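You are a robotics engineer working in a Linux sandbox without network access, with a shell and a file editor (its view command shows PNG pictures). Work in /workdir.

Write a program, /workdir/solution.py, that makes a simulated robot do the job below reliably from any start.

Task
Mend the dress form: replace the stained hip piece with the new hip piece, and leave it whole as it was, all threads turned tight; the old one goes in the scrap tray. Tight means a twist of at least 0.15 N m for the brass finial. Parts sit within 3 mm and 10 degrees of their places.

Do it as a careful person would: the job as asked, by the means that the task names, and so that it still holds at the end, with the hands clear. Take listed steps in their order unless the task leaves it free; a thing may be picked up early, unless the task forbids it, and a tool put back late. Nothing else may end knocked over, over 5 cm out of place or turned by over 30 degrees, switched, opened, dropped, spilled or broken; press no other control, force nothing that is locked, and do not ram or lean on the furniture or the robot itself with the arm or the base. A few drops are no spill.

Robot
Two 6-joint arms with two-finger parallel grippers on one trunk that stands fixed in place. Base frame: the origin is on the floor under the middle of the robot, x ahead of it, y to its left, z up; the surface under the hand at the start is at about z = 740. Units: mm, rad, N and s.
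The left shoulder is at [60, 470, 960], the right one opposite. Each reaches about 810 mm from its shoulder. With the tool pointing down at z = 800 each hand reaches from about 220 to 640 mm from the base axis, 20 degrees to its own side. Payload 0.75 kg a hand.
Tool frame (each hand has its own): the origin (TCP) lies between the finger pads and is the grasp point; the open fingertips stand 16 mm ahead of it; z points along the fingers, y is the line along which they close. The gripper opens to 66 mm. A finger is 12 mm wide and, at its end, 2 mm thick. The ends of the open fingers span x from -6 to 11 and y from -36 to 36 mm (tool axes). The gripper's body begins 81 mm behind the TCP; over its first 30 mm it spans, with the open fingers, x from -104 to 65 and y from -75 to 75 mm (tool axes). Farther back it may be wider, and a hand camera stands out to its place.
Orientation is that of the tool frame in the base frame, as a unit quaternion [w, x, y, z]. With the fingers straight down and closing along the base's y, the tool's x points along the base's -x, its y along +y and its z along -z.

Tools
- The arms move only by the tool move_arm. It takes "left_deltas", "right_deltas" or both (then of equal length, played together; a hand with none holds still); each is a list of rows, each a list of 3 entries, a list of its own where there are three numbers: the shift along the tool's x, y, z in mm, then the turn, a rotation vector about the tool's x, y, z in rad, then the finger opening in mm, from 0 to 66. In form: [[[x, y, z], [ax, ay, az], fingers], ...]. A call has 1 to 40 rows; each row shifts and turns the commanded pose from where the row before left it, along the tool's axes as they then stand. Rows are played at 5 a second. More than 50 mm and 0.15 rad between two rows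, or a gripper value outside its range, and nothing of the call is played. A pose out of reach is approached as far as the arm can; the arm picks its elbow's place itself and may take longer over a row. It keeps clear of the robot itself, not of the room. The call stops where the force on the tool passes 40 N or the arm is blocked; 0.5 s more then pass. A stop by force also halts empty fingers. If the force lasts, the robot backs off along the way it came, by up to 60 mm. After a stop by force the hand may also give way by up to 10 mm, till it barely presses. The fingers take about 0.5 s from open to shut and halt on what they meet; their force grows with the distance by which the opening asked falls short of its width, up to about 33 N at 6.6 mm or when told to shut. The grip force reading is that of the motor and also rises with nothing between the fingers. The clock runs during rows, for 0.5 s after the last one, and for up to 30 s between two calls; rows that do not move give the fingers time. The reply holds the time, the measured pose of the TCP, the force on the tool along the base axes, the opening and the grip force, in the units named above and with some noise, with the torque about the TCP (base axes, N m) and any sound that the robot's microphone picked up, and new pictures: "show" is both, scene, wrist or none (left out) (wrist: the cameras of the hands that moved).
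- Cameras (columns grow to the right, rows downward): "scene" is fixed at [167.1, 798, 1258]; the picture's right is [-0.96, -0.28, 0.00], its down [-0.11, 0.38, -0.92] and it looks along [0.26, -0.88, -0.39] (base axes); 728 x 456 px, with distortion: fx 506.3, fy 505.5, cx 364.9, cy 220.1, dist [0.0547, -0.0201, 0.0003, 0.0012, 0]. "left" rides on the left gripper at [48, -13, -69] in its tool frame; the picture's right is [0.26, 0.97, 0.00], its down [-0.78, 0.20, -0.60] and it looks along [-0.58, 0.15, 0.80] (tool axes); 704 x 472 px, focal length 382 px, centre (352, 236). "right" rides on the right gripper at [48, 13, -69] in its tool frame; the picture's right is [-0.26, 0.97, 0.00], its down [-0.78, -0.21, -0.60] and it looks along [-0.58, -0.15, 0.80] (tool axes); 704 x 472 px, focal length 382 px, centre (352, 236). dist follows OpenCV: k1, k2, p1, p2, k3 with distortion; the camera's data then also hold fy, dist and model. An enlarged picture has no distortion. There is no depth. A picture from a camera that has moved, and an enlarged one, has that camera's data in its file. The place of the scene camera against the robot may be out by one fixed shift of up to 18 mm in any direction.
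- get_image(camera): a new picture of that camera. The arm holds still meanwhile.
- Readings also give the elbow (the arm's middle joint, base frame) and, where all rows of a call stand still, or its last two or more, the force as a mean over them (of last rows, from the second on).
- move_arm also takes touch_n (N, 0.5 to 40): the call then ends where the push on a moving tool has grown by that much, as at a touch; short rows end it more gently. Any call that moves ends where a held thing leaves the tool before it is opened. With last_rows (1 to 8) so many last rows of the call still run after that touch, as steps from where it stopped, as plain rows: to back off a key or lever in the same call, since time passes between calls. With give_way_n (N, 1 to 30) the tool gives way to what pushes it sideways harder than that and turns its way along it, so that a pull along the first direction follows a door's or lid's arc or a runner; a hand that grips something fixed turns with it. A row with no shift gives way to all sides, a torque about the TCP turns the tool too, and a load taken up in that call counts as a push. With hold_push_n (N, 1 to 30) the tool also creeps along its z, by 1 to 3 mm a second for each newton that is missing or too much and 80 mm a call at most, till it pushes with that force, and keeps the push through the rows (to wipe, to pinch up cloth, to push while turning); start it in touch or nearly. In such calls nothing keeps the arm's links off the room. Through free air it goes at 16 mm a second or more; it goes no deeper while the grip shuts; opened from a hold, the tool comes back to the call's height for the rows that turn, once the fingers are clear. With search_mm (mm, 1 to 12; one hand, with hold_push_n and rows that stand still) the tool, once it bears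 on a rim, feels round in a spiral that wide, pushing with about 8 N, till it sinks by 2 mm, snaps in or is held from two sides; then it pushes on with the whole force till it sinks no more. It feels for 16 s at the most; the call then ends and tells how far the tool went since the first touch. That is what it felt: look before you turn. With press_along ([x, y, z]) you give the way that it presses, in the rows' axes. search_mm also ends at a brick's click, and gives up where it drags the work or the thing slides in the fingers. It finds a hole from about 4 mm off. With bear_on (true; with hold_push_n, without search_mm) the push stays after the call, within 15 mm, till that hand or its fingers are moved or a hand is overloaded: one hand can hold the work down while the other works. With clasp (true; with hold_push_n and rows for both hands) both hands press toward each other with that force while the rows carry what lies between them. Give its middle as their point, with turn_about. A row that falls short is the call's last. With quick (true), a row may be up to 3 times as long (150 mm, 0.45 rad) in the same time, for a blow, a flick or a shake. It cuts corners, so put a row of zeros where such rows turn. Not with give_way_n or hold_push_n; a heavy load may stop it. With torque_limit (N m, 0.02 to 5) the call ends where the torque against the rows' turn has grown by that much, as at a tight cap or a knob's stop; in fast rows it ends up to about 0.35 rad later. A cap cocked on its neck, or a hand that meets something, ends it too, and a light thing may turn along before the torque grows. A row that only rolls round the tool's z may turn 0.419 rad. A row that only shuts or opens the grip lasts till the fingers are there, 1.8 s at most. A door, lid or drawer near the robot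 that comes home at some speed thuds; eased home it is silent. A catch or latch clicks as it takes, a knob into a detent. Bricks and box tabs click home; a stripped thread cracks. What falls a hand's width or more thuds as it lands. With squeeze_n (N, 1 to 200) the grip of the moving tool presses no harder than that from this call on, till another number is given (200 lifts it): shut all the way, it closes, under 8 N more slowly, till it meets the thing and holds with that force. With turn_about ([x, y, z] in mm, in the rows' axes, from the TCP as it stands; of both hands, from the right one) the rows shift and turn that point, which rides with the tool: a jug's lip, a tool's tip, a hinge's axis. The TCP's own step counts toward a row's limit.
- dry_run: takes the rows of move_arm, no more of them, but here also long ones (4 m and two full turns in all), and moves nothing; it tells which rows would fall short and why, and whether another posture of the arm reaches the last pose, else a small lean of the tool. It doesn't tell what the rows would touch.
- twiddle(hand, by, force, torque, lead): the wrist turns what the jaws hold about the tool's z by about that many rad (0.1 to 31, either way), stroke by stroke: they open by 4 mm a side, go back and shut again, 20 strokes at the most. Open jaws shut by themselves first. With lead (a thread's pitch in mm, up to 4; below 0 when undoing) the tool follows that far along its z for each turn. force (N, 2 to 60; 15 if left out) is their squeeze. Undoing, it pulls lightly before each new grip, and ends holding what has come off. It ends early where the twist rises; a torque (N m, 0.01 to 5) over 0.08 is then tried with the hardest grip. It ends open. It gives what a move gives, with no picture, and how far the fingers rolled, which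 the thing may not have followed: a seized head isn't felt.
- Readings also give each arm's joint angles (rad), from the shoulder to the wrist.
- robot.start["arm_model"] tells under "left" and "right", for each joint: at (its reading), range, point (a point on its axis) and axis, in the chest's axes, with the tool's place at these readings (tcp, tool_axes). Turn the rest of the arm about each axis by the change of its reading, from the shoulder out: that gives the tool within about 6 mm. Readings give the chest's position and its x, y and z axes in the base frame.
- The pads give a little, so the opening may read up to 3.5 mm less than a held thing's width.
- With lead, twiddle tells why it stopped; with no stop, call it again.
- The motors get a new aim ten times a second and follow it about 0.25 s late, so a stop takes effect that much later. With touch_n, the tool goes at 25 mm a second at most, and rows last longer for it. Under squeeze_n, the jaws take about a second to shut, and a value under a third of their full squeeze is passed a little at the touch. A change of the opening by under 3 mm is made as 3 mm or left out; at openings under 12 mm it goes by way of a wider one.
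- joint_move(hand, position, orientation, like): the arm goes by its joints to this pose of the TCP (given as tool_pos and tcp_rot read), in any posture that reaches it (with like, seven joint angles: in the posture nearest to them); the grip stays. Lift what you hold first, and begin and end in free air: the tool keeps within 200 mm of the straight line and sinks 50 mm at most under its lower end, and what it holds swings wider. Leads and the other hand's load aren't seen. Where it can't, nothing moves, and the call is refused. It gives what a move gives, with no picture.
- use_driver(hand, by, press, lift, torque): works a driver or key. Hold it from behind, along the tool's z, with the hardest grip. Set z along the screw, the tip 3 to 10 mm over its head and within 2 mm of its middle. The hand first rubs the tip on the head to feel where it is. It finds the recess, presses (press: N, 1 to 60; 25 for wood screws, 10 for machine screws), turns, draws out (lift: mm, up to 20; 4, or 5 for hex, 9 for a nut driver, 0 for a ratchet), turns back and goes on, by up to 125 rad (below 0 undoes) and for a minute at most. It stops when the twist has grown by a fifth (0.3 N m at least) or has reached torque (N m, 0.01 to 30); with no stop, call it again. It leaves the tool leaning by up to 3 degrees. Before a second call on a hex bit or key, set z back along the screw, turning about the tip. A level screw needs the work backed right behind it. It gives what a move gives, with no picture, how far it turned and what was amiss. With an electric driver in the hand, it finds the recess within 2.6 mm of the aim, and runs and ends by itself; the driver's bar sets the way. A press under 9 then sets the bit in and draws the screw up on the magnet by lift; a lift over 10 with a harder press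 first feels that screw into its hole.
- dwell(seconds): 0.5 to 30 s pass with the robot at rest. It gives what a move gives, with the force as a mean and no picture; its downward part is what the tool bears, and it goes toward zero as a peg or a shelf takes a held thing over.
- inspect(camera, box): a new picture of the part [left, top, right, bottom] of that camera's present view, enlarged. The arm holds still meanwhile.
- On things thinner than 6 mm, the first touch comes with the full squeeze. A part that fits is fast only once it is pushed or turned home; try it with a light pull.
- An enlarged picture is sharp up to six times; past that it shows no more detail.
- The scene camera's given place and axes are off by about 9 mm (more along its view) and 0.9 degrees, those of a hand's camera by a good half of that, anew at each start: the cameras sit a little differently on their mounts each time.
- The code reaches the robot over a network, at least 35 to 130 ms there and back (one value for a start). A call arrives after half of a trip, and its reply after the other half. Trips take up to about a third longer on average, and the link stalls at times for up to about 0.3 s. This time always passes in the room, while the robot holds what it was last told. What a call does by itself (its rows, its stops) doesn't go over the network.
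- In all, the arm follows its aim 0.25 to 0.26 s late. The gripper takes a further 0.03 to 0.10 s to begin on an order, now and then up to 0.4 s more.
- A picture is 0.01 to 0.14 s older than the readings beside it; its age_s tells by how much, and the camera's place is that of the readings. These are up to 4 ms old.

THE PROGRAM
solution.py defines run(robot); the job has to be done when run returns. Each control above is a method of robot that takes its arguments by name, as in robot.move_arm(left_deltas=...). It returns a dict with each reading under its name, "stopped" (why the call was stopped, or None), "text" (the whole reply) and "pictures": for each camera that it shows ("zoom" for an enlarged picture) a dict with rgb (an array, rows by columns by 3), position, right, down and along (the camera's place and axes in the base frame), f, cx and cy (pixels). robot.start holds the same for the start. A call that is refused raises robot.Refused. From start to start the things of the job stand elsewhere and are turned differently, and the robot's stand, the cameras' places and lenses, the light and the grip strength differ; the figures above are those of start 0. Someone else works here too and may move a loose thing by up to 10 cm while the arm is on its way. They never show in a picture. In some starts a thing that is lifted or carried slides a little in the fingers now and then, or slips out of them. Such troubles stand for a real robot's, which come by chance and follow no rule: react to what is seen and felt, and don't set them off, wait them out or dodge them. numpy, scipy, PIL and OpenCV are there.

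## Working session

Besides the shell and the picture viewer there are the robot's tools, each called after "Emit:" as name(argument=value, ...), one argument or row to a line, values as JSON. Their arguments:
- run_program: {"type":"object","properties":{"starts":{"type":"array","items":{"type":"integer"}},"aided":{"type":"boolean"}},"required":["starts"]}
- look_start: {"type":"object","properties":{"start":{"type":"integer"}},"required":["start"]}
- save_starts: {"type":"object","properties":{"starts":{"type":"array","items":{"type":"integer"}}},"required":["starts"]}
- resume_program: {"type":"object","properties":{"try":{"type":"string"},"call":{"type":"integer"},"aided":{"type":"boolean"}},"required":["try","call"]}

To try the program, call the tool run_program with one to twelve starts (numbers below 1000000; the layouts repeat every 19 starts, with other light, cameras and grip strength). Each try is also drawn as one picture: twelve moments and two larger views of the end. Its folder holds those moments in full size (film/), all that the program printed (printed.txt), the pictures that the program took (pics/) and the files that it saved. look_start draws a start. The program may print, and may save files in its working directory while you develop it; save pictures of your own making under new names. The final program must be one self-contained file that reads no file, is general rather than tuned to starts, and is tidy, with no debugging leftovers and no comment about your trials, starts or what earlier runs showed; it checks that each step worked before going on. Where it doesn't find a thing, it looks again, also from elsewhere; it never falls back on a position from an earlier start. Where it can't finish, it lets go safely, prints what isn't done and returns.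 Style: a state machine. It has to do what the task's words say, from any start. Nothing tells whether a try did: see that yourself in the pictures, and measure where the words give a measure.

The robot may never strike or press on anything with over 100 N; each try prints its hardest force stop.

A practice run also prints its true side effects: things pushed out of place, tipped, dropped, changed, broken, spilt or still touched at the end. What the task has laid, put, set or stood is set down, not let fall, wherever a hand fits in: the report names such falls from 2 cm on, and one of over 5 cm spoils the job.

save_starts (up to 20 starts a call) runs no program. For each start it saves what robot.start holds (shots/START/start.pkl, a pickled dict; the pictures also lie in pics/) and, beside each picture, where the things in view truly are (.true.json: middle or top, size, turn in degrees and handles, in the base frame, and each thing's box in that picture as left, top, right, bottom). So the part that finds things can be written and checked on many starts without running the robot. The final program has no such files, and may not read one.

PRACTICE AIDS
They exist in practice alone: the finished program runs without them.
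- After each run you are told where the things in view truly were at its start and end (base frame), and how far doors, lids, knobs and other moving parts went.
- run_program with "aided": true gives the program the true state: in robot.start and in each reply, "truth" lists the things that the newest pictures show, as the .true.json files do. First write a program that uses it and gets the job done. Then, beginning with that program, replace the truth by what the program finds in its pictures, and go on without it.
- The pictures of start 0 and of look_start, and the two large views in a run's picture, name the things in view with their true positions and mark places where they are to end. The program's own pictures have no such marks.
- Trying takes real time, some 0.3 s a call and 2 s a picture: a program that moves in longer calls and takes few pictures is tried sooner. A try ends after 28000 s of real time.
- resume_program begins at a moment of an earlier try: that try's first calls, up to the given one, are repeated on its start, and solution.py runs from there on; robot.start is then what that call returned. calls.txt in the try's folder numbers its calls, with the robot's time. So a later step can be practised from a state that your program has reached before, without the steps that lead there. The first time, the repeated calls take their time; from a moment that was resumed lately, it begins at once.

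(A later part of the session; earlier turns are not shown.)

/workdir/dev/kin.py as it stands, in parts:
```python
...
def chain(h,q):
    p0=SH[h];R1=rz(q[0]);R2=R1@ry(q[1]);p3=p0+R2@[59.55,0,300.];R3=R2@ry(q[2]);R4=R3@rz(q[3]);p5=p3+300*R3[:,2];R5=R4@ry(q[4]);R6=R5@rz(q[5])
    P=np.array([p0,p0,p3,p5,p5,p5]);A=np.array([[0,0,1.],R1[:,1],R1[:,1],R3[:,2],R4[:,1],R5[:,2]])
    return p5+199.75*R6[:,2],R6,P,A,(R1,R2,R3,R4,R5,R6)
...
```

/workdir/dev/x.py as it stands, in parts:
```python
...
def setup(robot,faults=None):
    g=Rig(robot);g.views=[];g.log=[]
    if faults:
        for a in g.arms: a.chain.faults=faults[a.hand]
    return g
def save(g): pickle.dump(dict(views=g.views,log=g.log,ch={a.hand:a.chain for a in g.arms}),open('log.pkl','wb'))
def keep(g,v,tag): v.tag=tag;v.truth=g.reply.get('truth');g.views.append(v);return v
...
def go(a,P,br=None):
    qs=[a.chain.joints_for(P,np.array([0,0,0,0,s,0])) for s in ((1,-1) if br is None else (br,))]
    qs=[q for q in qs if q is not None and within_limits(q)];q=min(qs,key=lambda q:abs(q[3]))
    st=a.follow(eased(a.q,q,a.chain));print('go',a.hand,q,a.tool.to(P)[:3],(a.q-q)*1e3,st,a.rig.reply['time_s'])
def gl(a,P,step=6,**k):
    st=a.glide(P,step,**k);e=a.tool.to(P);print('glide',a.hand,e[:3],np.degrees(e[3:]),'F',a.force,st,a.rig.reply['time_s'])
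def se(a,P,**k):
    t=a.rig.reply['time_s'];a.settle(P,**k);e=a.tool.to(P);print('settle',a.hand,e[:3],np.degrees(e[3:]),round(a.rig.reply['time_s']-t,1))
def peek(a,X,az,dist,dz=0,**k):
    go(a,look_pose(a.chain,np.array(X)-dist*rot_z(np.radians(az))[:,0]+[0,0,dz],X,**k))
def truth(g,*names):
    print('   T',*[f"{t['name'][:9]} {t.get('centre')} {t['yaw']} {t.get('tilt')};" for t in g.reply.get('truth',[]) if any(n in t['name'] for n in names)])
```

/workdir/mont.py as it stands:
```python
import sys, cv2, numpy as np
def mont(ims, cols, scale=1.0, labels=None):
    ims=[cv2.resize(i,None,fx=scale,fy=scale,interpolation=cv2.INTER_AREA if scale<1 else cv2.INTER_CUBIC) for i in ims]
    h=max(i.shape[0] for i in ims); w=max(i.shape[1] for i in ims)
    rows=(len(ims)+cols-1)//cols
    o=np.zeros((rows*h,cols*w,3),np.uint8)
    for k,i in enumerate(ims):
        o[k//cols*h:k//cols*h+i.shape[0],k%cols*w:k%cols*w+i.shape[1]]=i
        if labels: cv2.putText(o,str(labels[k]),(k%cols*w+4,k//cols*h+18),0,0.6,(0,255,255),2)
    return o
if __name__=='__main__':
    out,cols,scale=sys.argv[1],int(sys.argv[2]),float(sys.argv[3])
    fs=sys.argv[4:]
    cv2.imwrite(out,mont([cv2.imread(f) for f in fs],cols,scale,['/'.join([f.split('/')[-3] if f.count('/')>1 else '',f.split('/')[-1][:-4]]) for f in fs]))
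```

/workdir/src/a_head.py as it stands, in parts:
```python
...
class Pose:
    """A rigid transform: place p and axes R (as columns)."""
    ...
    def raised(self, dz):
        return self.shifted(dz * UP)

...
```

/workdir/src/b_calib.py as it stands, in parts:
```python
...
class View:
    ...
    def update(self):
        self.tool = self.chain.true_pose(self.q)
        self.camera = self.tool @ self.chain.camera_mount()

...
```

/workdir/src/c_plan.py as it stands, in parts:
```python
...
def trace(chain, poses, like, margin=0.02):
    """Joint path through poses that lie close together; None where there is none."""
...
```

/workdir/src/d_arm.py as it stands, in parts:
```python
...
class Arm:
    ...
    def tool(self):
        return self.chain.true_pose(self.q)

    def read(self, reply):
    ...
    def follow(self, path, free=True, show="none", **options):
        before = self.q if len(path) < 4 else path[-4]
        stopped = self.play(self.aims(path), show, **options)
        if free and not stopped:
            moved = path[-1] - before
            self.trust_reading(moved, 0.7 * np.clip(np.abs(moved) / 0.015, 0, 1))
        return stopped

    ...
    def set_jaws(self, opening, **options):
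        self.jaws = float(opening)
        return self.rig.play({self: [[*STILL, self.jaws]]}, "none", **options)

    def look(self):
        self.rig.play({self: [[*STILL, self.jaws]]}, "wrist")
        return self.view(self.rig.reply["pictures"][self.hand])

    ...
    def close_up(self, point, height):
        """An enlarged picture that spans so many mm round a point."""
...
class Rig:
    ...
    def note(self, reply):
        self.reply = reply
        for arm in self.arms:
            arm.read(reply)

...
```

```bash
cd /workdir; cat src/d_arm.py dev/x.py dev/lib.py dev/sv.py; cat solution.py
```

```text
# ------------------------------------------------------------------- arms

class Trouble(Exception):
    """A step did not work out."""


OPEN = 66.0
STILL = ([0.0, 0.0, 0.0], [0.0, 0.0, 0.0])


class Arm:
    """Moves one arm by its joints, making up for sag and friction."""

    def __init__(self, rig, hand):
        self.rig, self.hand = rig, hand
        self.chain = Chain(hand, rig.robot.start)
        self.jaws = OPEN
        self.read(rig.robot.start)
        self.command = self.q - self.chain.sag(self.q)

    @property
    def tool(self):
        return self.chain.true_pose(self.q)

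    def read(self, reply):
        chain, hand = self.chain, self.hand
        coarse = np.delete(reply[hand + "_joint angles"], 2) * chain.signs
        picture = reply["pictures"].get(hand)
        if picture:
            R = nearest_rotation(np.transpose([picture[k] for k in ("right", "down", "along")])) @ chain.mount.R.T
        else:
            R = Rotation.from_quat(np.roll(reply[hand + "_tcp_rot"], -1)).as_matrix()
        noise = np.array([0.1] * 3 + [0.0003 if picture else 0.0007] * 3)
        J = chain.jacobian(coarse) / noise[:, None]
        miss = chain.read_pose(coarse).to(Pose(reply[hand + "_tool_pos"], R)) / noise
        self.q = coarse + np.linalg.solve(J.T @ J + np.eye(6) / 0.0007 ** 2, J.T @ miss)
        self.opening = reply[hand + "_opening"]
        self.force = np.array(reply.get(hand + "_mean force", reply[hand + "_force"]))
        self.torque = np.array(reply[hand + "_wrist_torque"])

    def aims(self, path, lead=1.0):
        """Commands under which the joints follow the path."""
        way = np.diff([self.q, *path], axis=0)
        moving = np.clip(way * len(path) / 0.004, -1, 1)
        return [q - self.chain.sag(q) + lead * m * self.chain.stiction(q) for q, m in zip(path, moving)]

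    def rows(self, aims):
        rows = []
        for goal in aims:
            count = int(np.abs(goal - self.command).max() / 0.4) + 1
            while True:
                poses = [self.chain.read_pose(q) for q in np.linspace(self.command, goal, count + 1)]
                steps = [(a.R.T @ (b.p - a.p), rot_log(a.R.T @ b.R)) for a, b in zip(poses, poses[1:])]
                if all(np.linalg.norm(shift) < 48 and np.linalg.norm(turn) < 0.145 for shift, turn in steps):
                    break
                count += 1
            rows += [[shift.tolist(), turn.tolist(), self.jaws] for shift, turn in steps]
            self.command = goal
        return rows

    def trust_reading(self, moved=np.zeros(6), share=1.0):
        """Corrects the reckoned command by the reading, after a move through free air."""
        trail = 0.8 * np.clip(moved / 0.01, -1, 1) * self.chain.stiction(self.q)
        self.command = self.command + share * (self.q - self.chain.sag(self.q) + trail - self.command)

    def play(self, aims, show="none", **options):
        """Plays commands; returns why the call ended early, or None."""
        return self.rig.play({self: self.rows(aims)}, show, **options)

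    def follow(self, path, free=True, show="none", **options):
        before = self.q if len(path) < 4 else path[-4]
        stopped = self.play(self.aims(path), show, **options)
        if free and not stopped:
            moved = path[-1] - before
            self.trust_reading(moved, 0.7 * np.clip(np.abs(moved) / 0.015, 0, 1))
        return stopped

    def line(self, goal, step, start=None):
        """Joint path along a straight line of the tool, in steps of about so many mm."""
        here = self.tool if start is None else start
        way = here.to(goal)
        count = int(max(np.linalg.norm(way[:3]), 150 * np.linalg.norm(way[3:])) / step) + 1
        path = trace(self.chain, [here.nudged(way * k / count) for k in range(1, count + 1)], self.q)
        if path is None:
            raise Trouble(f"the {self.hand} arm can't follow its line")
        return path

    def glide(self, goal, step=6.0, **options):
        return self.follow(self.line(goal, step), **options)

    def settle(self, goal, within=0.6, tries=5):
        """Creeps onto a pose in free air; returns the distance that is left."""
        wanted = self.line(goal, 1e3)[-1]
        levers = np.linalg.norm(self.chain.jacobian(wanted) * np.repeat([1, 90], 3)[:, None], axis=0)
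        for _ in range(tries):
            miss = self.tool.to(goal)
            if np.linalg.norm(miss[:3]) < within and np.linalg.norm(miss[3:]) < 0.018 * within:
                break
            way = wanted - self.q
            push = np.sign(way) * (np.abs(way) * levers > 0.45 * within)
            target = wanted - self.chain.sag(wanted) + 0.8 * push * self.chain.stiction(wanted)
            if self.play([target]):
                break
            self.command = self.command + 0.6 * np.abs(push) * (self.q - wanted)
        return np.linalg.norm(self.tool.p - goal.p)

    def set_jaws(self, opening, **options):
        self.jaws = float(opening)
        return self.rig.play({self: [[*STILL, self.jaws]]}, "none", **options)

    def look(self):
        self.rig.play({self: [[*STILL, self.jaws]]}, "wrist")
        return self.view(self.rig.reply["pictures"][self.hand])

    def view(self, picture):
        return View(self.chain, picture, self.q, self.opening)

    def close_up(self, point, height):
        """An enlarged picture that spans so many mm round a point."""
        plain = self.rig.robot.start["pictures"][self.hand]
        size = np.array(plain["rgb"].shape[1::-1], float)
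        x = self.chain.camera_pose(self.q).inv()(point)
        half = size / 2 * np.clip(plain["f"] * height / max(x[2], 1.0) / size[1], 1 / 6, 0.98)
        middle = np.clip(plain["f"] * x[:2] / max(x[2], 1.0) + size / 2, half, size - half)
        box = [int(round(edge)) for edge in np.r_[middle - half, middle + half]]
        return self.view(self.rig.robot.inspect(camera=self.hand, box=box)["pictures"]["zoom"])


class Rig:
    """Both arms and the link to the robot."""

    def __init__(self, robot):
        self.robot, self.reply = robot, robot.start
        self.arms = [Arm(self, hand) for hand in HANDS]

    def other(self, arm):
        return self.arms[1 - self.arms.index(arm)]

    def note(self, reply):
        self.reply = reply
        for arm in self.arms:
            arm.read(reply)

    def play(self, rows, show, **options):
        """Plays rows of one or both arms; returns why that ended early, or None."""
        count = max(len(r) for r in rows.values())
        rows = {arm: r + [[*STILL, arm.jaws]] * (count - len(r)) for arm, r in rows.items()}
        for first in range(0, count, 40):
            deltas = {arm.hand + "_deltas": r[first:first + 40] for arm, r in rows.items()}
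            self.note(self.robot.move_arm(show=show if first + 40 >= count else "none", **deltas, **options))
            stopped = self.reply["stopped"] or next(
                (f"{key}: {value}" for key, value in self.reply.items() if "out of reach" in key), None)
            if stopped:
                for arm in rows:
                    arm.trust_reading()
                return stopped
        return None
"helpers for experiments"
from lib import *
import pickle
def setup(robot,faults=None):
    g=Rig(robot);g.views=[];g.log=[]
    if faults:
        for a in g.arms: a.chain.faults=faults[a.hand]
    return g
def save(g): pickle.dump(dict(views=g.views,log=g.log,ch={a.hand:a.chain for a in g.arms}),open('log.pkl','wb'))
def keep(g,v,tag): v.tag=tag;v.truth=g.reply.get('truth');g.views.append(v);return v
def look_pose(ch,eye,target,pix=(0,-0.15),roll=0):
    d=rot_z(np.radians(roll))@ch.camera_mount().R@unit(np.array([pix[0],pix[1],1.]));w=unit(np.subtract(target,eye))
    dip=np.arcsin(np.clip(-w[2]/np.hypot(d[0],d[2]),-1,1))-np.arctan2(d[0],d[2])
    e=rot_y(np.pi/2+dip)@d;R=aim(heading(w)-heading(e),np.degrees(dip),roll)
    return Pose(np.array(eye)-R@ch.camera_mount().p,R)
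def go(a,P,br=None):
    qs=[a.chain.joints_for(P,np.array([0,0,0,0,s,0])) for s in ((1,-1) if br is None else (br,))]
    qs=[q for q in qs if q is not None and within_limits(q)];q=min(qs,key=lambda q:abs(q[3]))
    st=a.follow(eased(a.q,q,a.chain));print('go',a.hand,q,a.tool.to(P)[:3],(a.q-q)*1e3,st,a.rig.reply['time_s'])
def gl(a,P,step=6,**k):
    st=a.glide(P,step,**k);e=a.tool.to(P);print('glide',a.hand,e[:3],np.degrees(e[3:]),'F',a.force,st,a.rig.reply['time_s'])
def se(a,P,**k):
    t=a.rig.reply['time_s'];a.settle(P,**k);e=a.tool.to(P);print('settle',a.hand,e[:3],np.degrees(e[3:]),round(a.rig.reply['time_s']-t,1))
def peek(a,X,az,dist,dz=0,**k):
    go(a,look_pose(a.chain,np.array(X)-dist*rot_z(np.radians(az))[:,0]+[0,0,dz],X,**k))
def truth(g,*names):
    print('   T',*[f"{t['name'][:9]} {t.get('centre')} {t['yaw']} {t.get('tilt')};" for t in g.reply.get('truth',[]) if any(n in t['name'] for n in names)])
import glob,os
import numpy as np
np.set_printoptions(precision=2,suppress=True,linewidth=180)
__name__="lib"
for _f in sorted(glob.glob('/workdir/src/*.py')):
    exec(compile(open(_f).read(),_f,'exec'),globals())
import sys; sys.path.insert(0,'/workdir/dev');sys.path.insert(0,'/workdir')
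from lib import *
import pickle
from mont import mont
D=pickle.load(open(sys.argv[1]+'/log.pkl','rb'));V=D['views']
sel=[i for i,v in enumerate(V) if v.tag in sys.argv[4:] or str(i) in sys.argv[4:] or len(sys.argv)==4]
cv2.imwrite('v/a.jpg',mont([V[i].rgb[::-1,::-1,::-1].copy() for i in sel],int(sys.argv[2]),float(sys.argv[3]),[f'{i} {V[i].tag}' for i in sel]))
import sys; sys.path.insert(0,'/workdir/dev')
from x import *
def run(robot):
    g=setup(robot,pickle.load(open('/workdir/dev/faults0.pkl','rb')))
    try: job(robot,g)
    finally: save(g)
def job(robot,g):
    L,R=g.arms
    # map the platform with dry runs
    P0=R.chain.read_pose(R.command)
    for z in (790,820,850):
        A=Pose([400,-100,z],aim(0,90));d=P0.inv()@A
        rows=[[d.p.tolist(),rot_log(d.R).tolist(),66]]+[[[10,0,0],[0,0,0],66]]*35
        print(z,robot.dry_run(right_deltas=rows)['text'][:200])
    F=np.array([464.5,86,0.])
    peek(R,F+[0,0,960],60,200,10)
    go(L,Pose(F+[0,0,1010],aim(-43,70)));L.set_jaws(40)
    def at(az,z): return Pose(F+[0,0,z],aim(az,70))
    z=972
    gl(L,at(-43,z));se(L,at(-43,z));keep(g,R.close_up(F+[0,0,965],70),'open')
    def swing(a0,a1,z0,z1,step=7,**k):
        n=int(abs(a1-a0)/step)+1
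        p=trace(L.chain,[at(a0+(a1-a0)*i/n,z0+(z1-z0)*i/n) for i in range(1,n+1)],L.q)
        st=L.follow(p,**k);e=L.tool.to(at(a1,z1));print('swing',e[:3],np.degrees(e[3:]),'F',L.force,'T',L.torque,st,g.reply['time_s'])
    a0,a1=-43-70,-43+70
    swing(-43,a0,z,z);se(L,at(a0,z));keep(g,R.look(),'obs');truth(g,'stand','finial','ring')
    L.set_jaws(0,squeeze_n=25);print(L.opening)
    for i in range(8):
        swing(a0+3*i,a0+3*i+3,z,z,step=2,free=False);g.log.append((L.command.copy(),L.q.copy(),g.reply));truth(g,'stand','finial')
    for k in range(10):
        swing(a0+24 if k==0 else a0,a1,z,z+0.5,free=False);truth(g,'stand','finial','ring')
        L.set_jaws(36);z+=0.5
        if k%3==2: keep(g,R.close_up(F+[0,0,965],70),'tw')
        swing(a1,a0,z,z);se(L,at(a0,z),within=1);L.set_jaws(0)
```

```bash
cd /workdir; tail -50 runs/008_start0/printed.txt; tail -15 runs/008_start0/calls.txt; ls runs/008_start0 runs/008_start0/film; cat shots/0/pics/000_scene.true.json 2>/dev/null | head -80; ls shots/0 shots/0/pics
```

```text
swing [0.96 0.74 0.61] [ 0.15 -0.22  0.56] F [ 2.4 -2.7  1.8] T [ 0.    0.   -0.09] None 26.0
   T dress for [465.0, 85.0, 851.0] -110.0 0; brass fin [466.0, 85.0, 964.0] -110.0 0;
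swing [1.69 0.96 0.87] [-0.11 -0.11  0.49] F [ 2.9 -2.   0.7] T [ 0.06  0.1  -0.09] None 27.0
   T dress for [465.0, 85.0, 851.0] -110.0 0; brass fin [466.0, 85.0, 964.0] -110.0 0;
swing [2.19 0.73 0.97] [ 0.25 -0.25  0.61] F [ 2.3 -1.9  1.1] T [ 0.03  0.04 -0.19] None 27.9
   T dress for [465.0, 85.0, 851.0] -110.0 0; brass fin [465.0, 85.0, 964.0] -110.0 0;
swing [2.22 1.37 1.23] [-0.12  0.2   0.64] F [ 2.3 -0.8  1.9] T [ 0.04  0.06 -0.25] None 28.9
   T dress for [465.0, 85.0, 851.0] -110.0 0; brass fin [465.0, 85.0, 964.0] -110.0 0;
swing [2.25 1.76 1.26] [0.16 0.03 0.89] F [ 3.2 -2.6  1.2] T [ 0.01  0.06 -0.27] None 29.8
   T dress for [465.0, 85.0, 851.0] -109.0 0; brass fin [465.0, 85.0, 964.0] -108.0 0;
swing [-0.09 -1.32  1.57] [ 0.02 -0.29  0.16] F [-4.4  5.2 -0.1] T [-0.11 -0.08 -0.05] None 33.8
   T dress for [465.0, 85.0, 851.0] -109.0 0; oak neck  [465.0, 85.0, 943.0] -109.0 0; brass fin [465.0, 85.0, 964.0] 10.0 0;
swing [-0.27 -0.89  1.38] [-0.16 -0.13 -0.3 ] F [-4.5  2.4 -2. ] T [ 0.05 -0.01  0.02] None 39.5
settle left [-0.37 -0.24  2.33] [-0.02  0.01 -0.01] 3.8
swing [ 1.42 -0.14  5.24] [-0.28 -0.51  0.23] F [-5.4  5.4 -0.2] T [-0.13  0.02 -0.08] None 49.3
   T dress for [465.0, 85.0, 851.0] -109.0 0; oak neck  [466.0, 85.0, 943.0] -108.0 0; brass fin [465.0, 85.0, 965.0] 148.0 0;
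swing [0.65 0.84 0.08] [-0.11  0.25 -0.08] F [-4.2  2.2 -1.2] T [ 0.02 -0.01  0.01] None 55.0
settle left [-0.08  0.35 -0.73] [ 0.01 -0.04  0.04] 0.8
swing [ 1.09 -0.07 -0.3 ] [ 0.23 -0.16  0.7 ] F [-3.9  5.   0.1] T [-0.01  0.   -0.07] None 61.9
   T dress for [465.0, 85.0, 851.0] -109.0 0; oak neck  [465.0, 85.0, 943.0] -108.0 0; brass fin [466.0, 85.0, 965.0] -75.0 0;
swing [0.09 0.26 1.24] [ 0.14 -0.08 -0.02] F [-4.5  2.4 -1.4] T [ 0.01 -0.01  0.06] None 67.7
settle left [ 0.42 -0.85  1.64] [-0.05 -0.28  0.2 ] 3.8
swing [1.72 0.58 1.28] [-0.06 -0.25  0.81] F [-5.4  5.4  1. ] T [-0.13 -0.05 -0.05] None 77.4
   T dress for [465.0, 85.0, 851.0] -109.0 0; oak neck  [466.0, 84.0, 943.0] -108.0 0; brass fin [466.0, 84.0, 966.0] 66.0 0;
swing [ 0.85  0.14 -0.07] [0.15 0.18 0.07] F [-4.   2.1 -1.3] T [0.03 0.   0.03] None 83.1
settle left [ 0.85  0.14 -0.07] [0.15 0.18 0.07] 0.0
swing [ 0.66  0.39 -0.01] [0.09 0.02 0.56] F [-4.9  5.8 -0.8] T [-0.12 -0.04 -0.02] None 89.0
   T dress for [466.0, 84.0, 851.0] -109.0 0; oak neck  [466.0, 84.0, 943.0] -108.0 0; brass fin [466.0, 84.0, 966.0] -153.0 0;
swing [-0.37  0.11  0.89] [-0.26  0.01  0.36] F [-4.1  2.3 -0.8] T [ 0.03 -0.02  0.04] None 94.7
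settle left [-0.37  0.11  0.89] [-0.26  0.01  0.36] 0.0
swing [0.81 0.34 0.55] [ 0.3  -0.25  0.58] F [-5.3  5.5  0.5] T [-0.12 -0.01 -0.05] None 100.6
   T dress for [466.0, 84.0, 851.0] -109.0 0; oak neck  [465.0, 84.0, 943.0] -106.0 0; brass fin [466.0, 84.0, 966.0] -14.0 0;
swing [-0.19 -0.3   0.6 ] [-0.1  -0.08 -0.02] F [-5.   3.5 -1.4] T [-0.02 -0.02  0.01] None 106.4
settle left [-0.19 -0.3   0.6 ] [-0.1  -0.08 -0.02] 0.0
swing [0.92 0.83 1.12] [ 0.24 -0.39  0.63] F [-4.4  5.   0. ] T [-0.15 -0.07 -0.1 ] None 112.5
   T dress for [466.0, 84.0, 851.0] -109.0 0; oak neck  [468.0, 84.0, 943.0] -106.0 0; brass fin [467.0, 84.0, 967.0] 128.0 1;
swing [-1.14 -0.07  1.16] [-0.02  0.15 -0.12] F [-4.3  2.7 -0.9] T [ 0.05 -0.03  0.02] None 118.1
settle left [ 0.26 -0.31  0.73] [ 0.02 -0.17  0.22] 0.9
swing [1.23 0.53 0.94] [ 0.47 -0.36  0.45] F [-5.2  5.   0.3] T [-0.17  0.   -0.01] None 124.9
   T dress for [465.0, 84.0, 851.0] -109.0 0; oak neck  [466.0, 84.0, 943.0] -104.0 0; brass fin [466.0, 84.0, 967.0] -93.0 0;
swing [-0.31 -0.25  0.92] [ 0.15 -0.07  0.17] F [-4.9  1.9 -1.6] T [ 0.02 -0.02  0.06] None 130.7
settle left [-0.72 -0.17  0.54] [-0.06  0.21 -0.03] 3.0
swing [ 2.    0.3  -0.17] [ 0.04 -0.49  0.4 ] F [-5.4  4.9 -0.5] T [-0.1   0.02 -0.08] None 139.6
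   T dress for [465.0, 85.0, 851.0] -109.0 0; oak neck  [465.0, 84.0, 943.0] -103.0 0; brass fin [465.0, 84.0, 967.0] 45.0 0;
swing [ 0.93  0.65 -1.31] [ 0.11 -0.14 -0.25] F [-4.8  2.5 -0.9] T [0.04 0.   0.03] None 145.4
settle left [ 0.51  0.14 -0.48] [-0.05 -0.03  0.06] 0.9
swing [1.5  0.76 0.26] [ 0.11 -0.13  0.66] F [-4.2  5.4 -0.5] T [-0.15 -0.06 -0.04] None 152.4
   T dress for [465.0, 84.0, 851.0] -109.0 0; oak neck  [467.0, 84.0, 943.0] -103.0 0; brass fin [466.0, 84.0, 968.0] -175.0 0;
swing [ 0.41 -0.07  0.22] [-0.17 -0.04  0.07] F [-4.3  3.6 -0.8] T [ 0.   -0.01  0.05] None 157.9
settle left [ 0.41 -0.07  0.22] [-0.17 -0.04  0.07] 0.0
73 131.4 s move_arm
74 132.2 s move_arm
75 132.9 s move_arm
76 133.7 s move_arm
77 134.8 s move_arm
78 139.6 s move_arm
79 140.5 s move_arm
80 140.6 s inspect
81 145.4 s move_arm
82 146.3 s move_arm
83 147.7 s move_arm
84 152.4 s move_arm
85 153.2 s move_arm
86 157.9 s move_arm
87 159.1 s move_arm
runs/008_start0:
calls.txt
film
film.png
log.pkl
pics
printed.txt
solution.py

runs/008_start0/film:
00_0s.png
01_11s.png
02_23s.png
03_40s.png
04_55s.png
05_68s.png
06_83s.png
07_95s.png
08_106s.png
09_126s.png
10_141s.png
11_159s.png
{"time_s": 0.0, "things": [{"name": "dress form stand", "centre": [465.0, 86.0, 851.0], "size": [112.0, 112.0, 221.0], "yaw": -110.0, "tilt": 0, "foot_top_z": [740.0, 961.0], "box": [281, 299, 343, 338]}, {"name": "new hip piece", "centre": [253.0, 279.0, 783.0], "size": [81.0, 56.0, 62.0], "yaw": -70.0, "tilt": 0, "foot_top_z": [752.0, 814.0], "box": [383, 368, 426, 441]}, {"name": "bust piece", "centre": [463.0, 86.0, 894.0], "size": [74.0, 47.0, 88.0], "yaw": -110.0, "tilt": 0, "foot_top_z": [850.0, 938.0], "box": [292, 223, 330, 274]}, {"name": "oak neck ring", "centre": [465.0, 86.0, 943.0], "size":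 [31.0, 31.0, 10.0], "yaw": -110.0, "tilt": 0, "foot_top_z": [938.0, 948.0], "box": [301, 213, 320, 225]}, {"name": "brass finial", "centre": [465.0, 86.0, 964.0], "size": [25.0, 25.0, 32.0], "yaw": -110.0, "tilt": 0, "foot_top_z": [948.0, 980.0], "box": [302, 198, 317, 218]}, {"name": "stained hip piece", "centre": [465.0, 86.0, 819.0], "size": [81.0, 56.0, 62.0], "yaw": -110.0, "tilt": 0, "foot_top_z": [788.0, 850.0], "box": [292, 266, 332, 309]}, {"name": "form scrap", "top": [357.0, -320.0, 744.0], "size": [164.0, 164.0], "yaw": -91.0}, {"name": "spare part board", "centre": [293.0, 277.0, 746.0], "size": [150.0, 160.0, 12.0], "yaw": -68.0, "tilt": 0, "foot_top_z": [740.0, 752.0], "box": [318, 372, 445, 459]}, {"name": "scrap tray", "centre": [357.0, -320.0, 757.0], "size": [170.0, 170.0, 35.0], "yaw": -91.0, "tilt": 0, "foot_top_z": [740.0, 775.0], "box": [372, 210, 452, 257]}]}shots/0:
pics
start.pkl

shots/0/pics:
000_left.json
000_left.png
000_left.true.json
000_right.json
000_right.png
000_right.true.json
000_scene.json
000_scene.png
000_scene.true.json
```

View /workdir/start0/pics/000_scene.png

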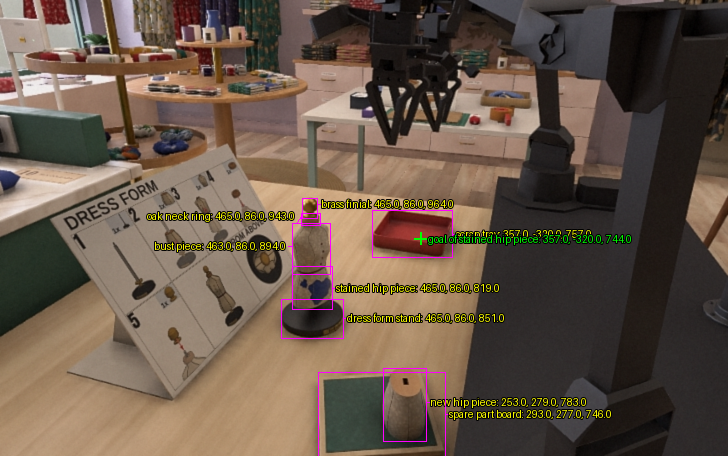

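```bash
cd /workdir; cat >> dev/x.py <<'EOF'
def resume(robot,start=0,faults='/workdir/dev/faults0.pkl'):
    s0=pickle.load(open(f'/workdir/shots/{start%19}/start.pkl','rb'))
    r=robot.start
    print('keys',[k for k in r if k not in s0], 'arm_model' in r, list(r['pictures']))
    class W:
        def __getattr__(s,k): return getattr(robot,k)
    w=W();w.start=dict(s0);w.start.update({k:v for k,v in r.items() if k not in('arm_model','pictures')})
    g=setup(w,pickle.load(open(faults,'rb')))
    rr=dict(r);g.note(rr)
    for a in g.arms:
        a.command=a.q-a.chain.sag(a.q); a.jaws=66.0 if a.opening>64 else a.opening
    return w,g
EOF
cat > solution.py <<'EOF'
import sys; sys.path.insert(0,'/workdir/dev')
from x import *
def run(robot):
    robot,g=resume(robot)
    try: job(robot,g)
    finally: save(g)
def job(robot,g):
    L,R=g.arms
    L.jaws=0.
    F=np.array([464.5,85,0.])
    def at(az,z): return Pose(F+[0,0,z],aim(az,70))
    def swing(a0,a1,z0,z1,step=7,**k):
        n=int(abs(a1-a0)/step)+1
        p=trace(L.chain,[at(a0+(a1-a0)*i/n,z0+(z1-z0)*i/n) for i in range(1,n+1)],L.q)
        st=L.follow(p,**k);e=L.tool.to(at(a1,z1));print('swing',e[:3],np.degrees(e[3:]),'F',L.force,'T',L.torque,st,g.reply['time_s'])
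    a0,a1=-43-70,-43+70
    z=977
    for k in range(10):
        swing(a0,a1,z,z+0.5,free=False);truth(g,'stand','finial')
        z0=L.tool.p[2]
        gl(L,at(a1,z+10),free=False);truth(g,'stand','finial')
        print('rose',L.tool.p[2]-z0)
        keep(g,R.close_up(F+[0,0,965],70),'tw')
        if L.tool.p[2]-z0>6: break
        gl(L,at(a1,z),free=False)
        L.set_jaws(36);z+=0.4
        swing(a1,a0,z,z);se(L,at(a0,z),within=1);L.set_jaws(0)
    gl(L,at(a1,z+30));truth(g,'stand','finial')
    keep(g,R.close_up(F+[0,0,975],70),'off')
    keep(g,R.close_up(F+[0,0,955],35),'off')
EOF
```

```text
(no output)
```

Emit:
resume_program(
  try="008_start0",
  call=87,
  aided=true,
)

```text
start 0: the program ran to its end; ended at 261 s after 66 calls; force stops 0; side effects: form finial is still touched; picture: runs/009_start0/film.png
truly, at the start (base frame, mm): dress form stand middle [465.0, 86.0, 851.0], turned -110.0 degrees; new hip piece middle [253.0, 279.0, 783.0], turned -70.0 degrees; bust piece middle [463.0, 86.0, 894.0], turned -110.0 degrees; oak neck ring middle [465.0, 86.0, 943.0], turned -110.0 degrees; brass finial middle [465.0, 86.0, 964.0], turned -110.0 degrees; stained hip piece middle [465.0, 86.0, 819.0], turned -110.0 degrees; form scrap top [357.0, -320.0, 744.0], turned -91.0 degrees; spare part board middle [293.0, 277.0, 746.0], turned -68.0 degrees; scrap tray middle [357.0, -320.0, 757.0], turned -91.0 degrees
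truly, at the end (base frame, mm): dress form stand middle [465.0, 84.0, 851.0], turned -109.0 degrees; new hip piece middle [253.0, 279.0, 783.0], turned -70.0 degrees; bust piece middle [463.0, 85.0, 894.0], turned -109.0 degrees; oak neck ring middle [466.0, 84.0, 943.0], turned -94.0 degrees; brass finial middle [467.0, 83.0, 998.0], turned 83.0 degrees; stained hip piece middle [465.0, 84.0, 819.0], turned -109.0 degrees; form scrap top [357.0, -320.0, 744.0], turned -91.0 degrees; dress form leaflet middle [669.0, 122.0, 873.0], turned -92.0 degrees; spare part board middle [293.0, 277.0, 746.0], turned -68.0 degrees; scrap tray middle [357.0, -320.0, 757.0], turned -91.0 degrees
1.01 1.  ] [-0.14 -0.28  0.06] F [-4.3  1.9 -1.5] T [-0.06  0.    0.02] None 205.7
settle left [-0.18  0.28  0.04] [ 0.12  0.05 -0.08] 2.3
swing [ 1.04 -0.24  0.43] [ 0.09 -0.24  0.45] F [-5.2  6.   0. ] T [-0.21 -0.02 -0.06] None 213.9
   T dress for [466.0, 84.0, 851.0] -109.0 0; brass fin [466.0, 84.0, 969.0] 26.0 0;
glide left [ 1.81 -0.54 10.03] [-0.82 -0.84  0.42] F [-4.7  5.3 -2.2] None 214.9
   T dress for [465.0, 84.0, 851.0] -109.0 0; brass fin [465.0, 84.0, 969.0] 26.0 0;
rose -0.09974095053235033
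glide left [ 0.83 -0.25 -0.44] [-0.4  -0.25  0.21] F [ 1.8 -4.   2.9] None 215.7
swing [-0.24 -0.19 -0.23] [ 0.12  0.12 -0.14] F [-4.7  2.7 -1.2] T [ 0.07 -0.05  0.03] None 221.4
settle left [-0.24 -0.19 -0.23] [ 0.12  0.12 -0.14] 0.0
swing [ 0.63 -0.18 -0.34] [-0.08 -0.01  0.47] F [-4.8  6.  -0.5] T [-0.14 -0.01 -0.07] None 227.3
   T dress for [466.0, 84.0, 851.0] -109.0 0; brass fin [467.0, 84.0, 970.0] 165.0 0;
glide left [ 1.64 -0.39  9.07] [-0.73 -0.79  0.07] F [-5.1  5.1 -4.2] None 228.3
   T dress for [465.0, 84.0, 851.0] -109.0 0; brass fin [465.0, 84.0, 970.0] 165.0 0;
rose 0.0878130644579187
glide left [ 0.9  -0.15 -0.86] [-0.2  -0.26  0.58] F [ 2.  -3.4  3.4] None 229.1
swing [-0.42  0.62  0.84] [-0.14 -0.15  0.25] F [-4.1  1.9 -0.7] T [-0.03  0.01  0.05] None 235.1
settle left [ 0.75 -0.79 -3.05] [-0.1   0.13  0.4 ] 3.9
swing [ 0.51 -0.2  -2.55] [-0.09  0.11  0.61] F [-5.6  6.3  1.4] T [ 0.02  0.04 -0.08] None 244.9
   T dress for [465.0, 84.0, 851.0] -109.0 0; brass fin [466.0, 84.0, 970.0] -55.0 1;
glide left [ 1.11 -0.25  3.09] [-0.3  -0.24  0.28] F [-5.9  4.4 -2.3] None 245.9
   T dress for [465.0, 84.0, 851.0] -109.0 0; brass fin [466.0, 84.0, 974.0] -55.0 1;
rose 3.8574376430429993
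glide left [ 0.26 -0.07 -3.07] [-0.23 -0.06  0.14] F [ 2.4 -2.2  5.6] None 246.9
swing [ 0.24 -0.22  0.33] [-0.14 -0.19  0.15] F [-4.1  3.  -0.7] T [-0.01  0.01  0.02] None 252.8
settle left [ 0.24 -0.22  0.33] [-0.14 -0.19  0.15] 0.0
swing [ 1.   -0.27  0.99] [-0.11 -0.15  0.46] F [-6.5  5.3  1.1] T [ 0.01  0.01 -0.01] None 258.7
   T dress for [465.0, 84.0, 851.0] -109.0 0; brass fin [466.0, 84.0, 970.0] 82.0 0;
glide left [0.34 0.6  1.8 ] [ 0.16 -0.01 -0.02] F [-3.1  3.8 -1.6] None 259.7
   T dress for [465.0, 84.0, 851.0] -109.0 0; brass fin [467.0, 83.0, 979.0] 83.0 1;
rose 8.68156934468891
glide left [0.22 0.52 2.11] [-0.13 -0.08  0.14] F [-4.3  4.2 -2.2] None 261.1
   T dress for [465.0, 84.0, 851.0] -109.0 0; brass fin [467.0, 83.0, 998.0] 83.0 1;
```

```bash
cd /workdir; head -20 runs/009_start0/printed.txt; tail -3 runs/009_start0/calls.txt; python3 dev/sv.py runs/009_start0 2 0.9 off 0 5
```

```text
keys ['left_mean force', 'right_mean force', "left joints allow a turn about the tool's z of", 'truth'] True []
swing [-1.44  0.36  0.43] [ 0.37 -0.19  0.26] F [-5.2  5.3  2.1] T [-0.12  0.   -0.09] None 163.9
   T dress for [467.0, 84.0, 851.0] -109.0 1; brass fin [469.0, 83.0, 969.0] -35.0 1;
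glide left [-0.29 -0.    9.56] [ 0.06 -0.77 -0.25] F [-4.9  4.3  0.7] None 164.8
   T dress for [466.0, 84.0, 851.0] -109.0 1; brass fin [468.0, 84.0, 968.0] -35.0 1;
rose 0.3710453358412451
glide left [-0.83  0.17 -0.16] [ 0.33 -0.23  0.03] F [ 1.1 -2.9  4.1] None 165.7
swing [-3.32 -1.22  5.07] [-0.   -0.36 -0.61] F [-4.6  2.3 -0.9] T [0.02 0.02 0.07] None 171.4
settle left [ 1.08 -0.05 -1.98] [ 0.12 -0.    0.04] 3.8
swing [ 0.64 -0.99 -1.18] [ 0.09 -0.18  0.21] F [-5.4  5.7  0.8] T [-0.08 -0.06 -0.07] None 181.1
   T dress for [465.0, 84.0, 851.0] -109.0 0; brass fin [466.0, 84.0, 969.0] 104.0 0;
glide left [ 1.26 -1.27  8.35] [-0.59 -0.89 -0.22] F [-3.2  4.3 -0.4] None 182.0
   T dress for [465.0, 84.0, 851.0] -109.0 0; brass fin [465.0, 84.0, 968.0] 104.0 0;
rose -0.023432390562220462
glide left [ 0.94 -1.23 -1.54] [-0.09 -0.32 -0.09] F [ 1.5 -2.7  2.7] None 182.8
swing [2.16 0.78 1.7 ] [-0.11 -0.24  0.05] F [-4.   3.4 -1.2] T [0.06 0.   0.05] None 188.6
settle left [-1.38 -0.17 -0.39] [ 0.25  0.17 -0.12] 3.7
swing [ 0.7  -0.99  2.01] [-0.08 -0.56  0.39] F [-4.2  5.5 -0.1] T [-0.17 -0.03 -0.04] None 198.2
   T dress for [465.0, 84.0, 851.0] -109.0 0; brass fin [465.0, 84.0, 969.0] -115.0 0;
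glide left [ 1.28 -1.   11.4 ] [-0.74 -1.07  0.02] F [-3.8  5.  -1.9] None 199.2
151 261.1 s move_arm
152 261.1 s inspect
153 261.2 s inspect
```

View /workdir/v/a.jpg

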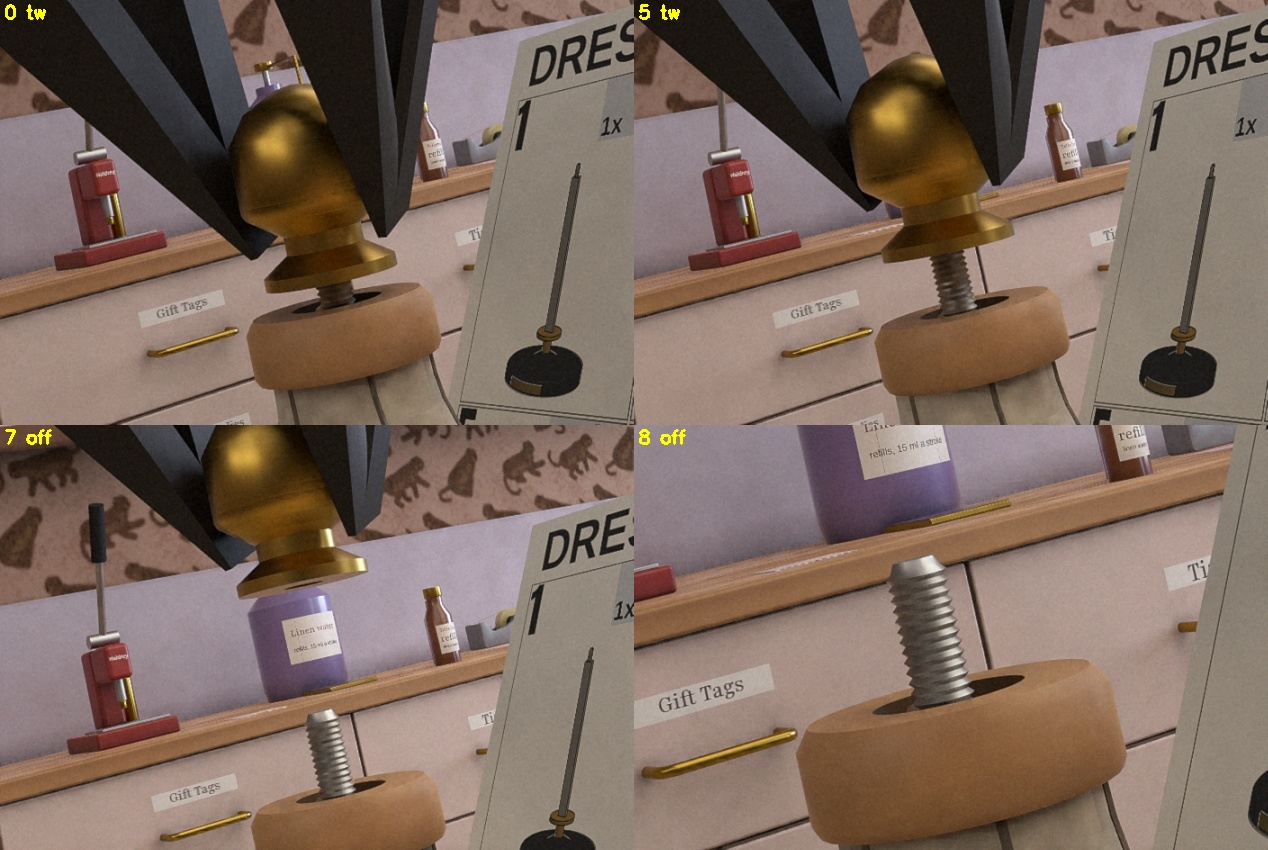

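```bash
cd /workdir
cat > solution.py <<'EOF'
import sys; sys.path.insert(0,'/workdir/dev')
from x import *
def run(robot):
    robot,g=resume(robot)
    try: job(robot,g)
    finally: save(g)
def job(robot,g):
    L,R=g.arms
    L.jaws=0.
    F=np.array([464.5,84,0.])
    gl(L,L.tool.raised(40))
    P=Pose([430,170,1060],aim(-80,5));go(L,P,1)
    X=L.tool.p+L.tool.R[:,2]*15
    peek(R,X,80,170,-40);keep(g,R.close_up(X,60),'finial_under');keep(g,R.look(),'hand')
    keep(g,L.look(),'own_finial')
    go(L,Pose([480,280,900],aim(-10,70)),1)
    gl(L,Pose([480,280,780],aim(-10,70)),20);se(L,Pose([480,280,780],aim(-10,70)));truth(g,'finial')
    gl(L,Pose([480,280,760],aim(-10,70)),3,free=False);truth(g,'finial')
    L.set_jaws(45);gl(L,L.tool.raised(60),15);keep(g,L.look(),'finial_down');truth(g,'finial')
    go(L,Pose([480,280,1020],aim(-10,70)),1)
    go(L,Pose(F+[0,0,1010],aim(-43,70)),1)
    peek(R,F+[0,0,945],60,200,30)
    G=Pose(F+[-2,2,954],aim(-43,70));gl(L,G);se(L,G);keep(g,R.close_up(F+[0,0,950],70),'ring_open')
    L.set_jaws(0,squeeze_n=12);print(L.opening);keep(g,R.close_up(F+[0,0,950],70),'ring_shut');truth(g,'ring')
    gl(L,G.raised(35),4);keep(g,R.close_up(F+[0,0,960],70),'ring_up');keep(g,L.look(),'own_ring');truth(g,'ring')
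    go(L,Pose([480,350,1000],aim(-10,70)),1)
    gl(L,Pose([480,350,775],aim(-10,70)),25);se(L,Pose([480,350,775],aim(-10,70)));truth(g,'ring')
    gl(L,Pose([480,350,753],aim(-10,70)),3,free=False);truth(g,'ring')
    L.set_jaws(50);gl(L,L.tool.raised(60),15);keep(g,L.look(),'ring_down');keep(g,L.close_up([480,350,745],50),'ring_down');truth(g,'ring')
    keep(g,R.close_up(F+[0,0,945],40),'neck')
    peek(R,F+[0,0,945],40,80,150);keep(g,R.close_up(F+[0,0,940],45),'neck_top')
    L.set_jaws(66)
    go(L,Pose([400,330,950],aim(-20,50)),1)
EOF
```

```text
(no output)
```

Emit:
resume_program(
  try="009_start0",
  call=153,
  aided=true,
)

```text
start 0: the program crashed; ended at 261 s after 0 calls; force stops 0; side effects: form finial is still touched; picture: runs/010_start0/film.png
truly, at the start (base frame, mm): dress form stand middle [465.0, 86.0, 851.0], turned -110.0 degrees; new hip piece middle [253.0, 279.0, 783.0], turned -70.0 degrees; bust piece middle [463.0, 86.0, 894.0], turned -110.0 degrees; oak neck ring middle [465.0, 86.0, 943.0], turned -110.0 degrees; brass finial middle [465.0, 86.0, 964.0], turned -110.0 degrees; stained hip piece middle [465.0, 86.0, 819.0], turned -110.0 degrees; form scrap top [357.0, -320.0, 744.0], turned -91.0 degrees; spare part board middle [293.0, 277.0, 746.0], turned -68.0 degrees; scrap tray middle [357.0, -320.0, 757.0], turned -91.0 degrees
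truly, at the end (base frame, mm): dress form stand middle [465.0, 84.0, 851.0], turned -109.0 degrees; new hip piece middle [253.0, 279.0, 783.0], turned -70.0 degrees; bust piece middle [463.0, 85.0, 894.0], turned -109.0 degrees; oak neck ring middle [466.0, 84.0, 943.0], turned -94.0 degrees; brass finial middle [467.0, 83.0, 998.0], turned 83.0 degrees; stained hip piece middle [465.0, 84.0, 819.0], turned -109.0 degrees; form scrap top [357.0, -320.0, 744.0], turned -91.0 degrees; dress form leaflet middle [669.0, 122.0, 873.0], turned -92.0 degrees; spare part board middle [293.0, 277.0, 746.0], turned -68.0 degrees; scrap tray middle [357.0, -320.0, 757.0], turned -91.0 degrees
keys ['5.97 times; it has an f, cx and cy of its own', 'truth'] True ['zoom']
Traceback (most recent call last):
  File "solution.py", line 5, in run
    try: job(robot,g)
         ~~~^^^^^^^^^
  File "solution.py", line 11, in job
    gl(L,L.tool.raised(40))
    ~~^^^^^^^^^^^^^^^^^^^^^
  File "/workdir/dev/x.py", line 21, in gl
    st=a.glide(P,step,**k);e=a.tool.to(P);print('glide',a.hand,e[:3],np.degrees(e[3:]),'F',a.force,st,a.rig.reply['time_s'])
  File "/workdir/src/d_arm.py", line 91, in glide
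    return self.follow(self.line(goal, step), **options)
                       ~~~~~~~~~^^^^^^^^^^^^
  File "/workdir/src/d_arm.py", line 87, in line
    raise Trouble(f"the {self.hand} arm can't follow its line")
lib.Trouble: the left arm can't follow its line
```

```bash
cd /workdir; python3 - <<'EOF'
s=open('dev/x.py').read()
s=s.replace("    print('keys',[k for k in r if k not in s0], 'arm_model' in r, list(r['pictures']))\n","")
s=s.replace("rr=dict(r);g.note(rr)","g.note(robot.dwell(seconds=0.5))")
s=s.replace("w.start.update({k:v for k,v in r.items() if k not in('arm_model','pictures')})","pass")
open('dev/x.py','w').write(s)
EOF
tail -14 dev/x.py
```

```text
    go(a,look_pose(a.chain,np.array(X)-dist*rot_z(np.radians(az))[:,0]+[0,0,dz],X,**k))
def truth(g,*names):
    print('   T',*[f"{t['name'][:9]} {t.get('centre')} {t['yaw']} {t.get('tilt')};" for t in g.reply.get('truth',[]) if any(n in t['name'] for n in names)])
def resume(robot,start=0,faults='/workdir/dev/faults0.pkl'):
    s0=pickle.load(open(f'/workdir/shots/{start%19}/start.pkl','rb'))
    r=robot.start
    class W:
        def __getattr__(s,k): return getattr(robot,k)
    w=W();w.start=dict(s0);pass
    g=setup(w,pickle.load(open(faults,'rb')))
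    g.note(robot.dwell(seconds=0.5))
    for a in g.arms:
        a.command=a.q-a.chain.sag(a.q); a.jaws=66.0 if a.opening>64 else a.opening
    return w,g
```

Emit:
resume_program(
  try="009_start0",
  call=153,
  aided=true,
)

```text
start 0: the program crashed; ended at 262 s after 1 calls; force stops 0; side effects: form finial is still touched; picture: runs/011_start0/film.png
truly, at the start (base frame, mm): dress form stand middle [465.0, 86.0, 851.0], turned -110.0 degrees; new hip piece middle [253.0, 279.0, 783.0], turned -70.0 degrees; bust piece middle [463.0, 86.0, 894.0], turned -110.0 degrees; oak neck ring middle [465.0, 86.0, 943.0], turned -110.0 degrees; brass finial middle [465.0, 86.0, 964.0], turned -110.0 degrees; stained hip piece middle [465.0, 86.0, 819.0], turned -110.0 degrees; form scrap top [357.0, -320.0, 744.0], turned -91.0 degrees; spare part board middle [293.0, 277.0, 746.0], turned -68.0 degrees; scrap tray middle [357.0, -320.0, 757.0], turned -91.0 degrees
truly, at the end (base frame, mm): dress form stand middle [465.0, 84.0, 851.0], turned -109.0 degrees; new hip piece middle [253.0, 279.0, 783.0], turned -70.0 degrees; bust piece middle [463.0, 85.0, 894.0], turned -109.0 degrees; oak neck ring middle [466.0, 84.0, 943.0], turned -94.0 degrees; brass finial middle [467.0, 83.0, 998.0], turned 83.0 degrees; stained hip piece middle [465.0, 84.0, 819.0], turned -109.0 degrees; form scrap top [357.0, -320.0, 744.0], turned -91.0 degrees; dress form leaflet middle [669.0, 122.0, 873.0], turned -92.0 degrees; spare part board middle [293.0, 277.0, 746.0], turned -68.0 degrees; scrap tray middle [357.0, -320.0, 757.0], turned -91.0 degrees
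Traceback (most recent call last):
  File "solution.py", line 5, in run
    try: job(robot,g)
         ~~~^^^^^^^^^
  File "solution.py", line 11, in job
    gl(L,L.tool.raised(40))
    ~~^^^^^^^^^^^^^^^^^^^^^
  File "/workdir/dev/x.py", line 21, in gl
    st=a.glide(P,step,**k);e=a.tool.to(P);print('glide',a.hand,e[:3],np.degrees(e[3:]),'F',a.force,st,a.rig.reply['time_s'])
  File "/workdir/src/d_arm.py", line 91, in glide
    return self.follow(self.line(goal, step), **options)
                       ~~~~~~~~~^^^^^^^^^^^^
  File "/workdir/src/d_arm.py", line 87, in line
    raise Trouble(f"the {self.hand} arm can't follow its line")
lib.Trouble: the left arm can't follow its line
```

```bash
cd /workdir; sed -i 's/    gl(L,L.tool.raised(40))/    gl(L,Pose(F+[0,0,1040],aim(-43,70)),20)/' solution.py
```

```text
(no output)
```

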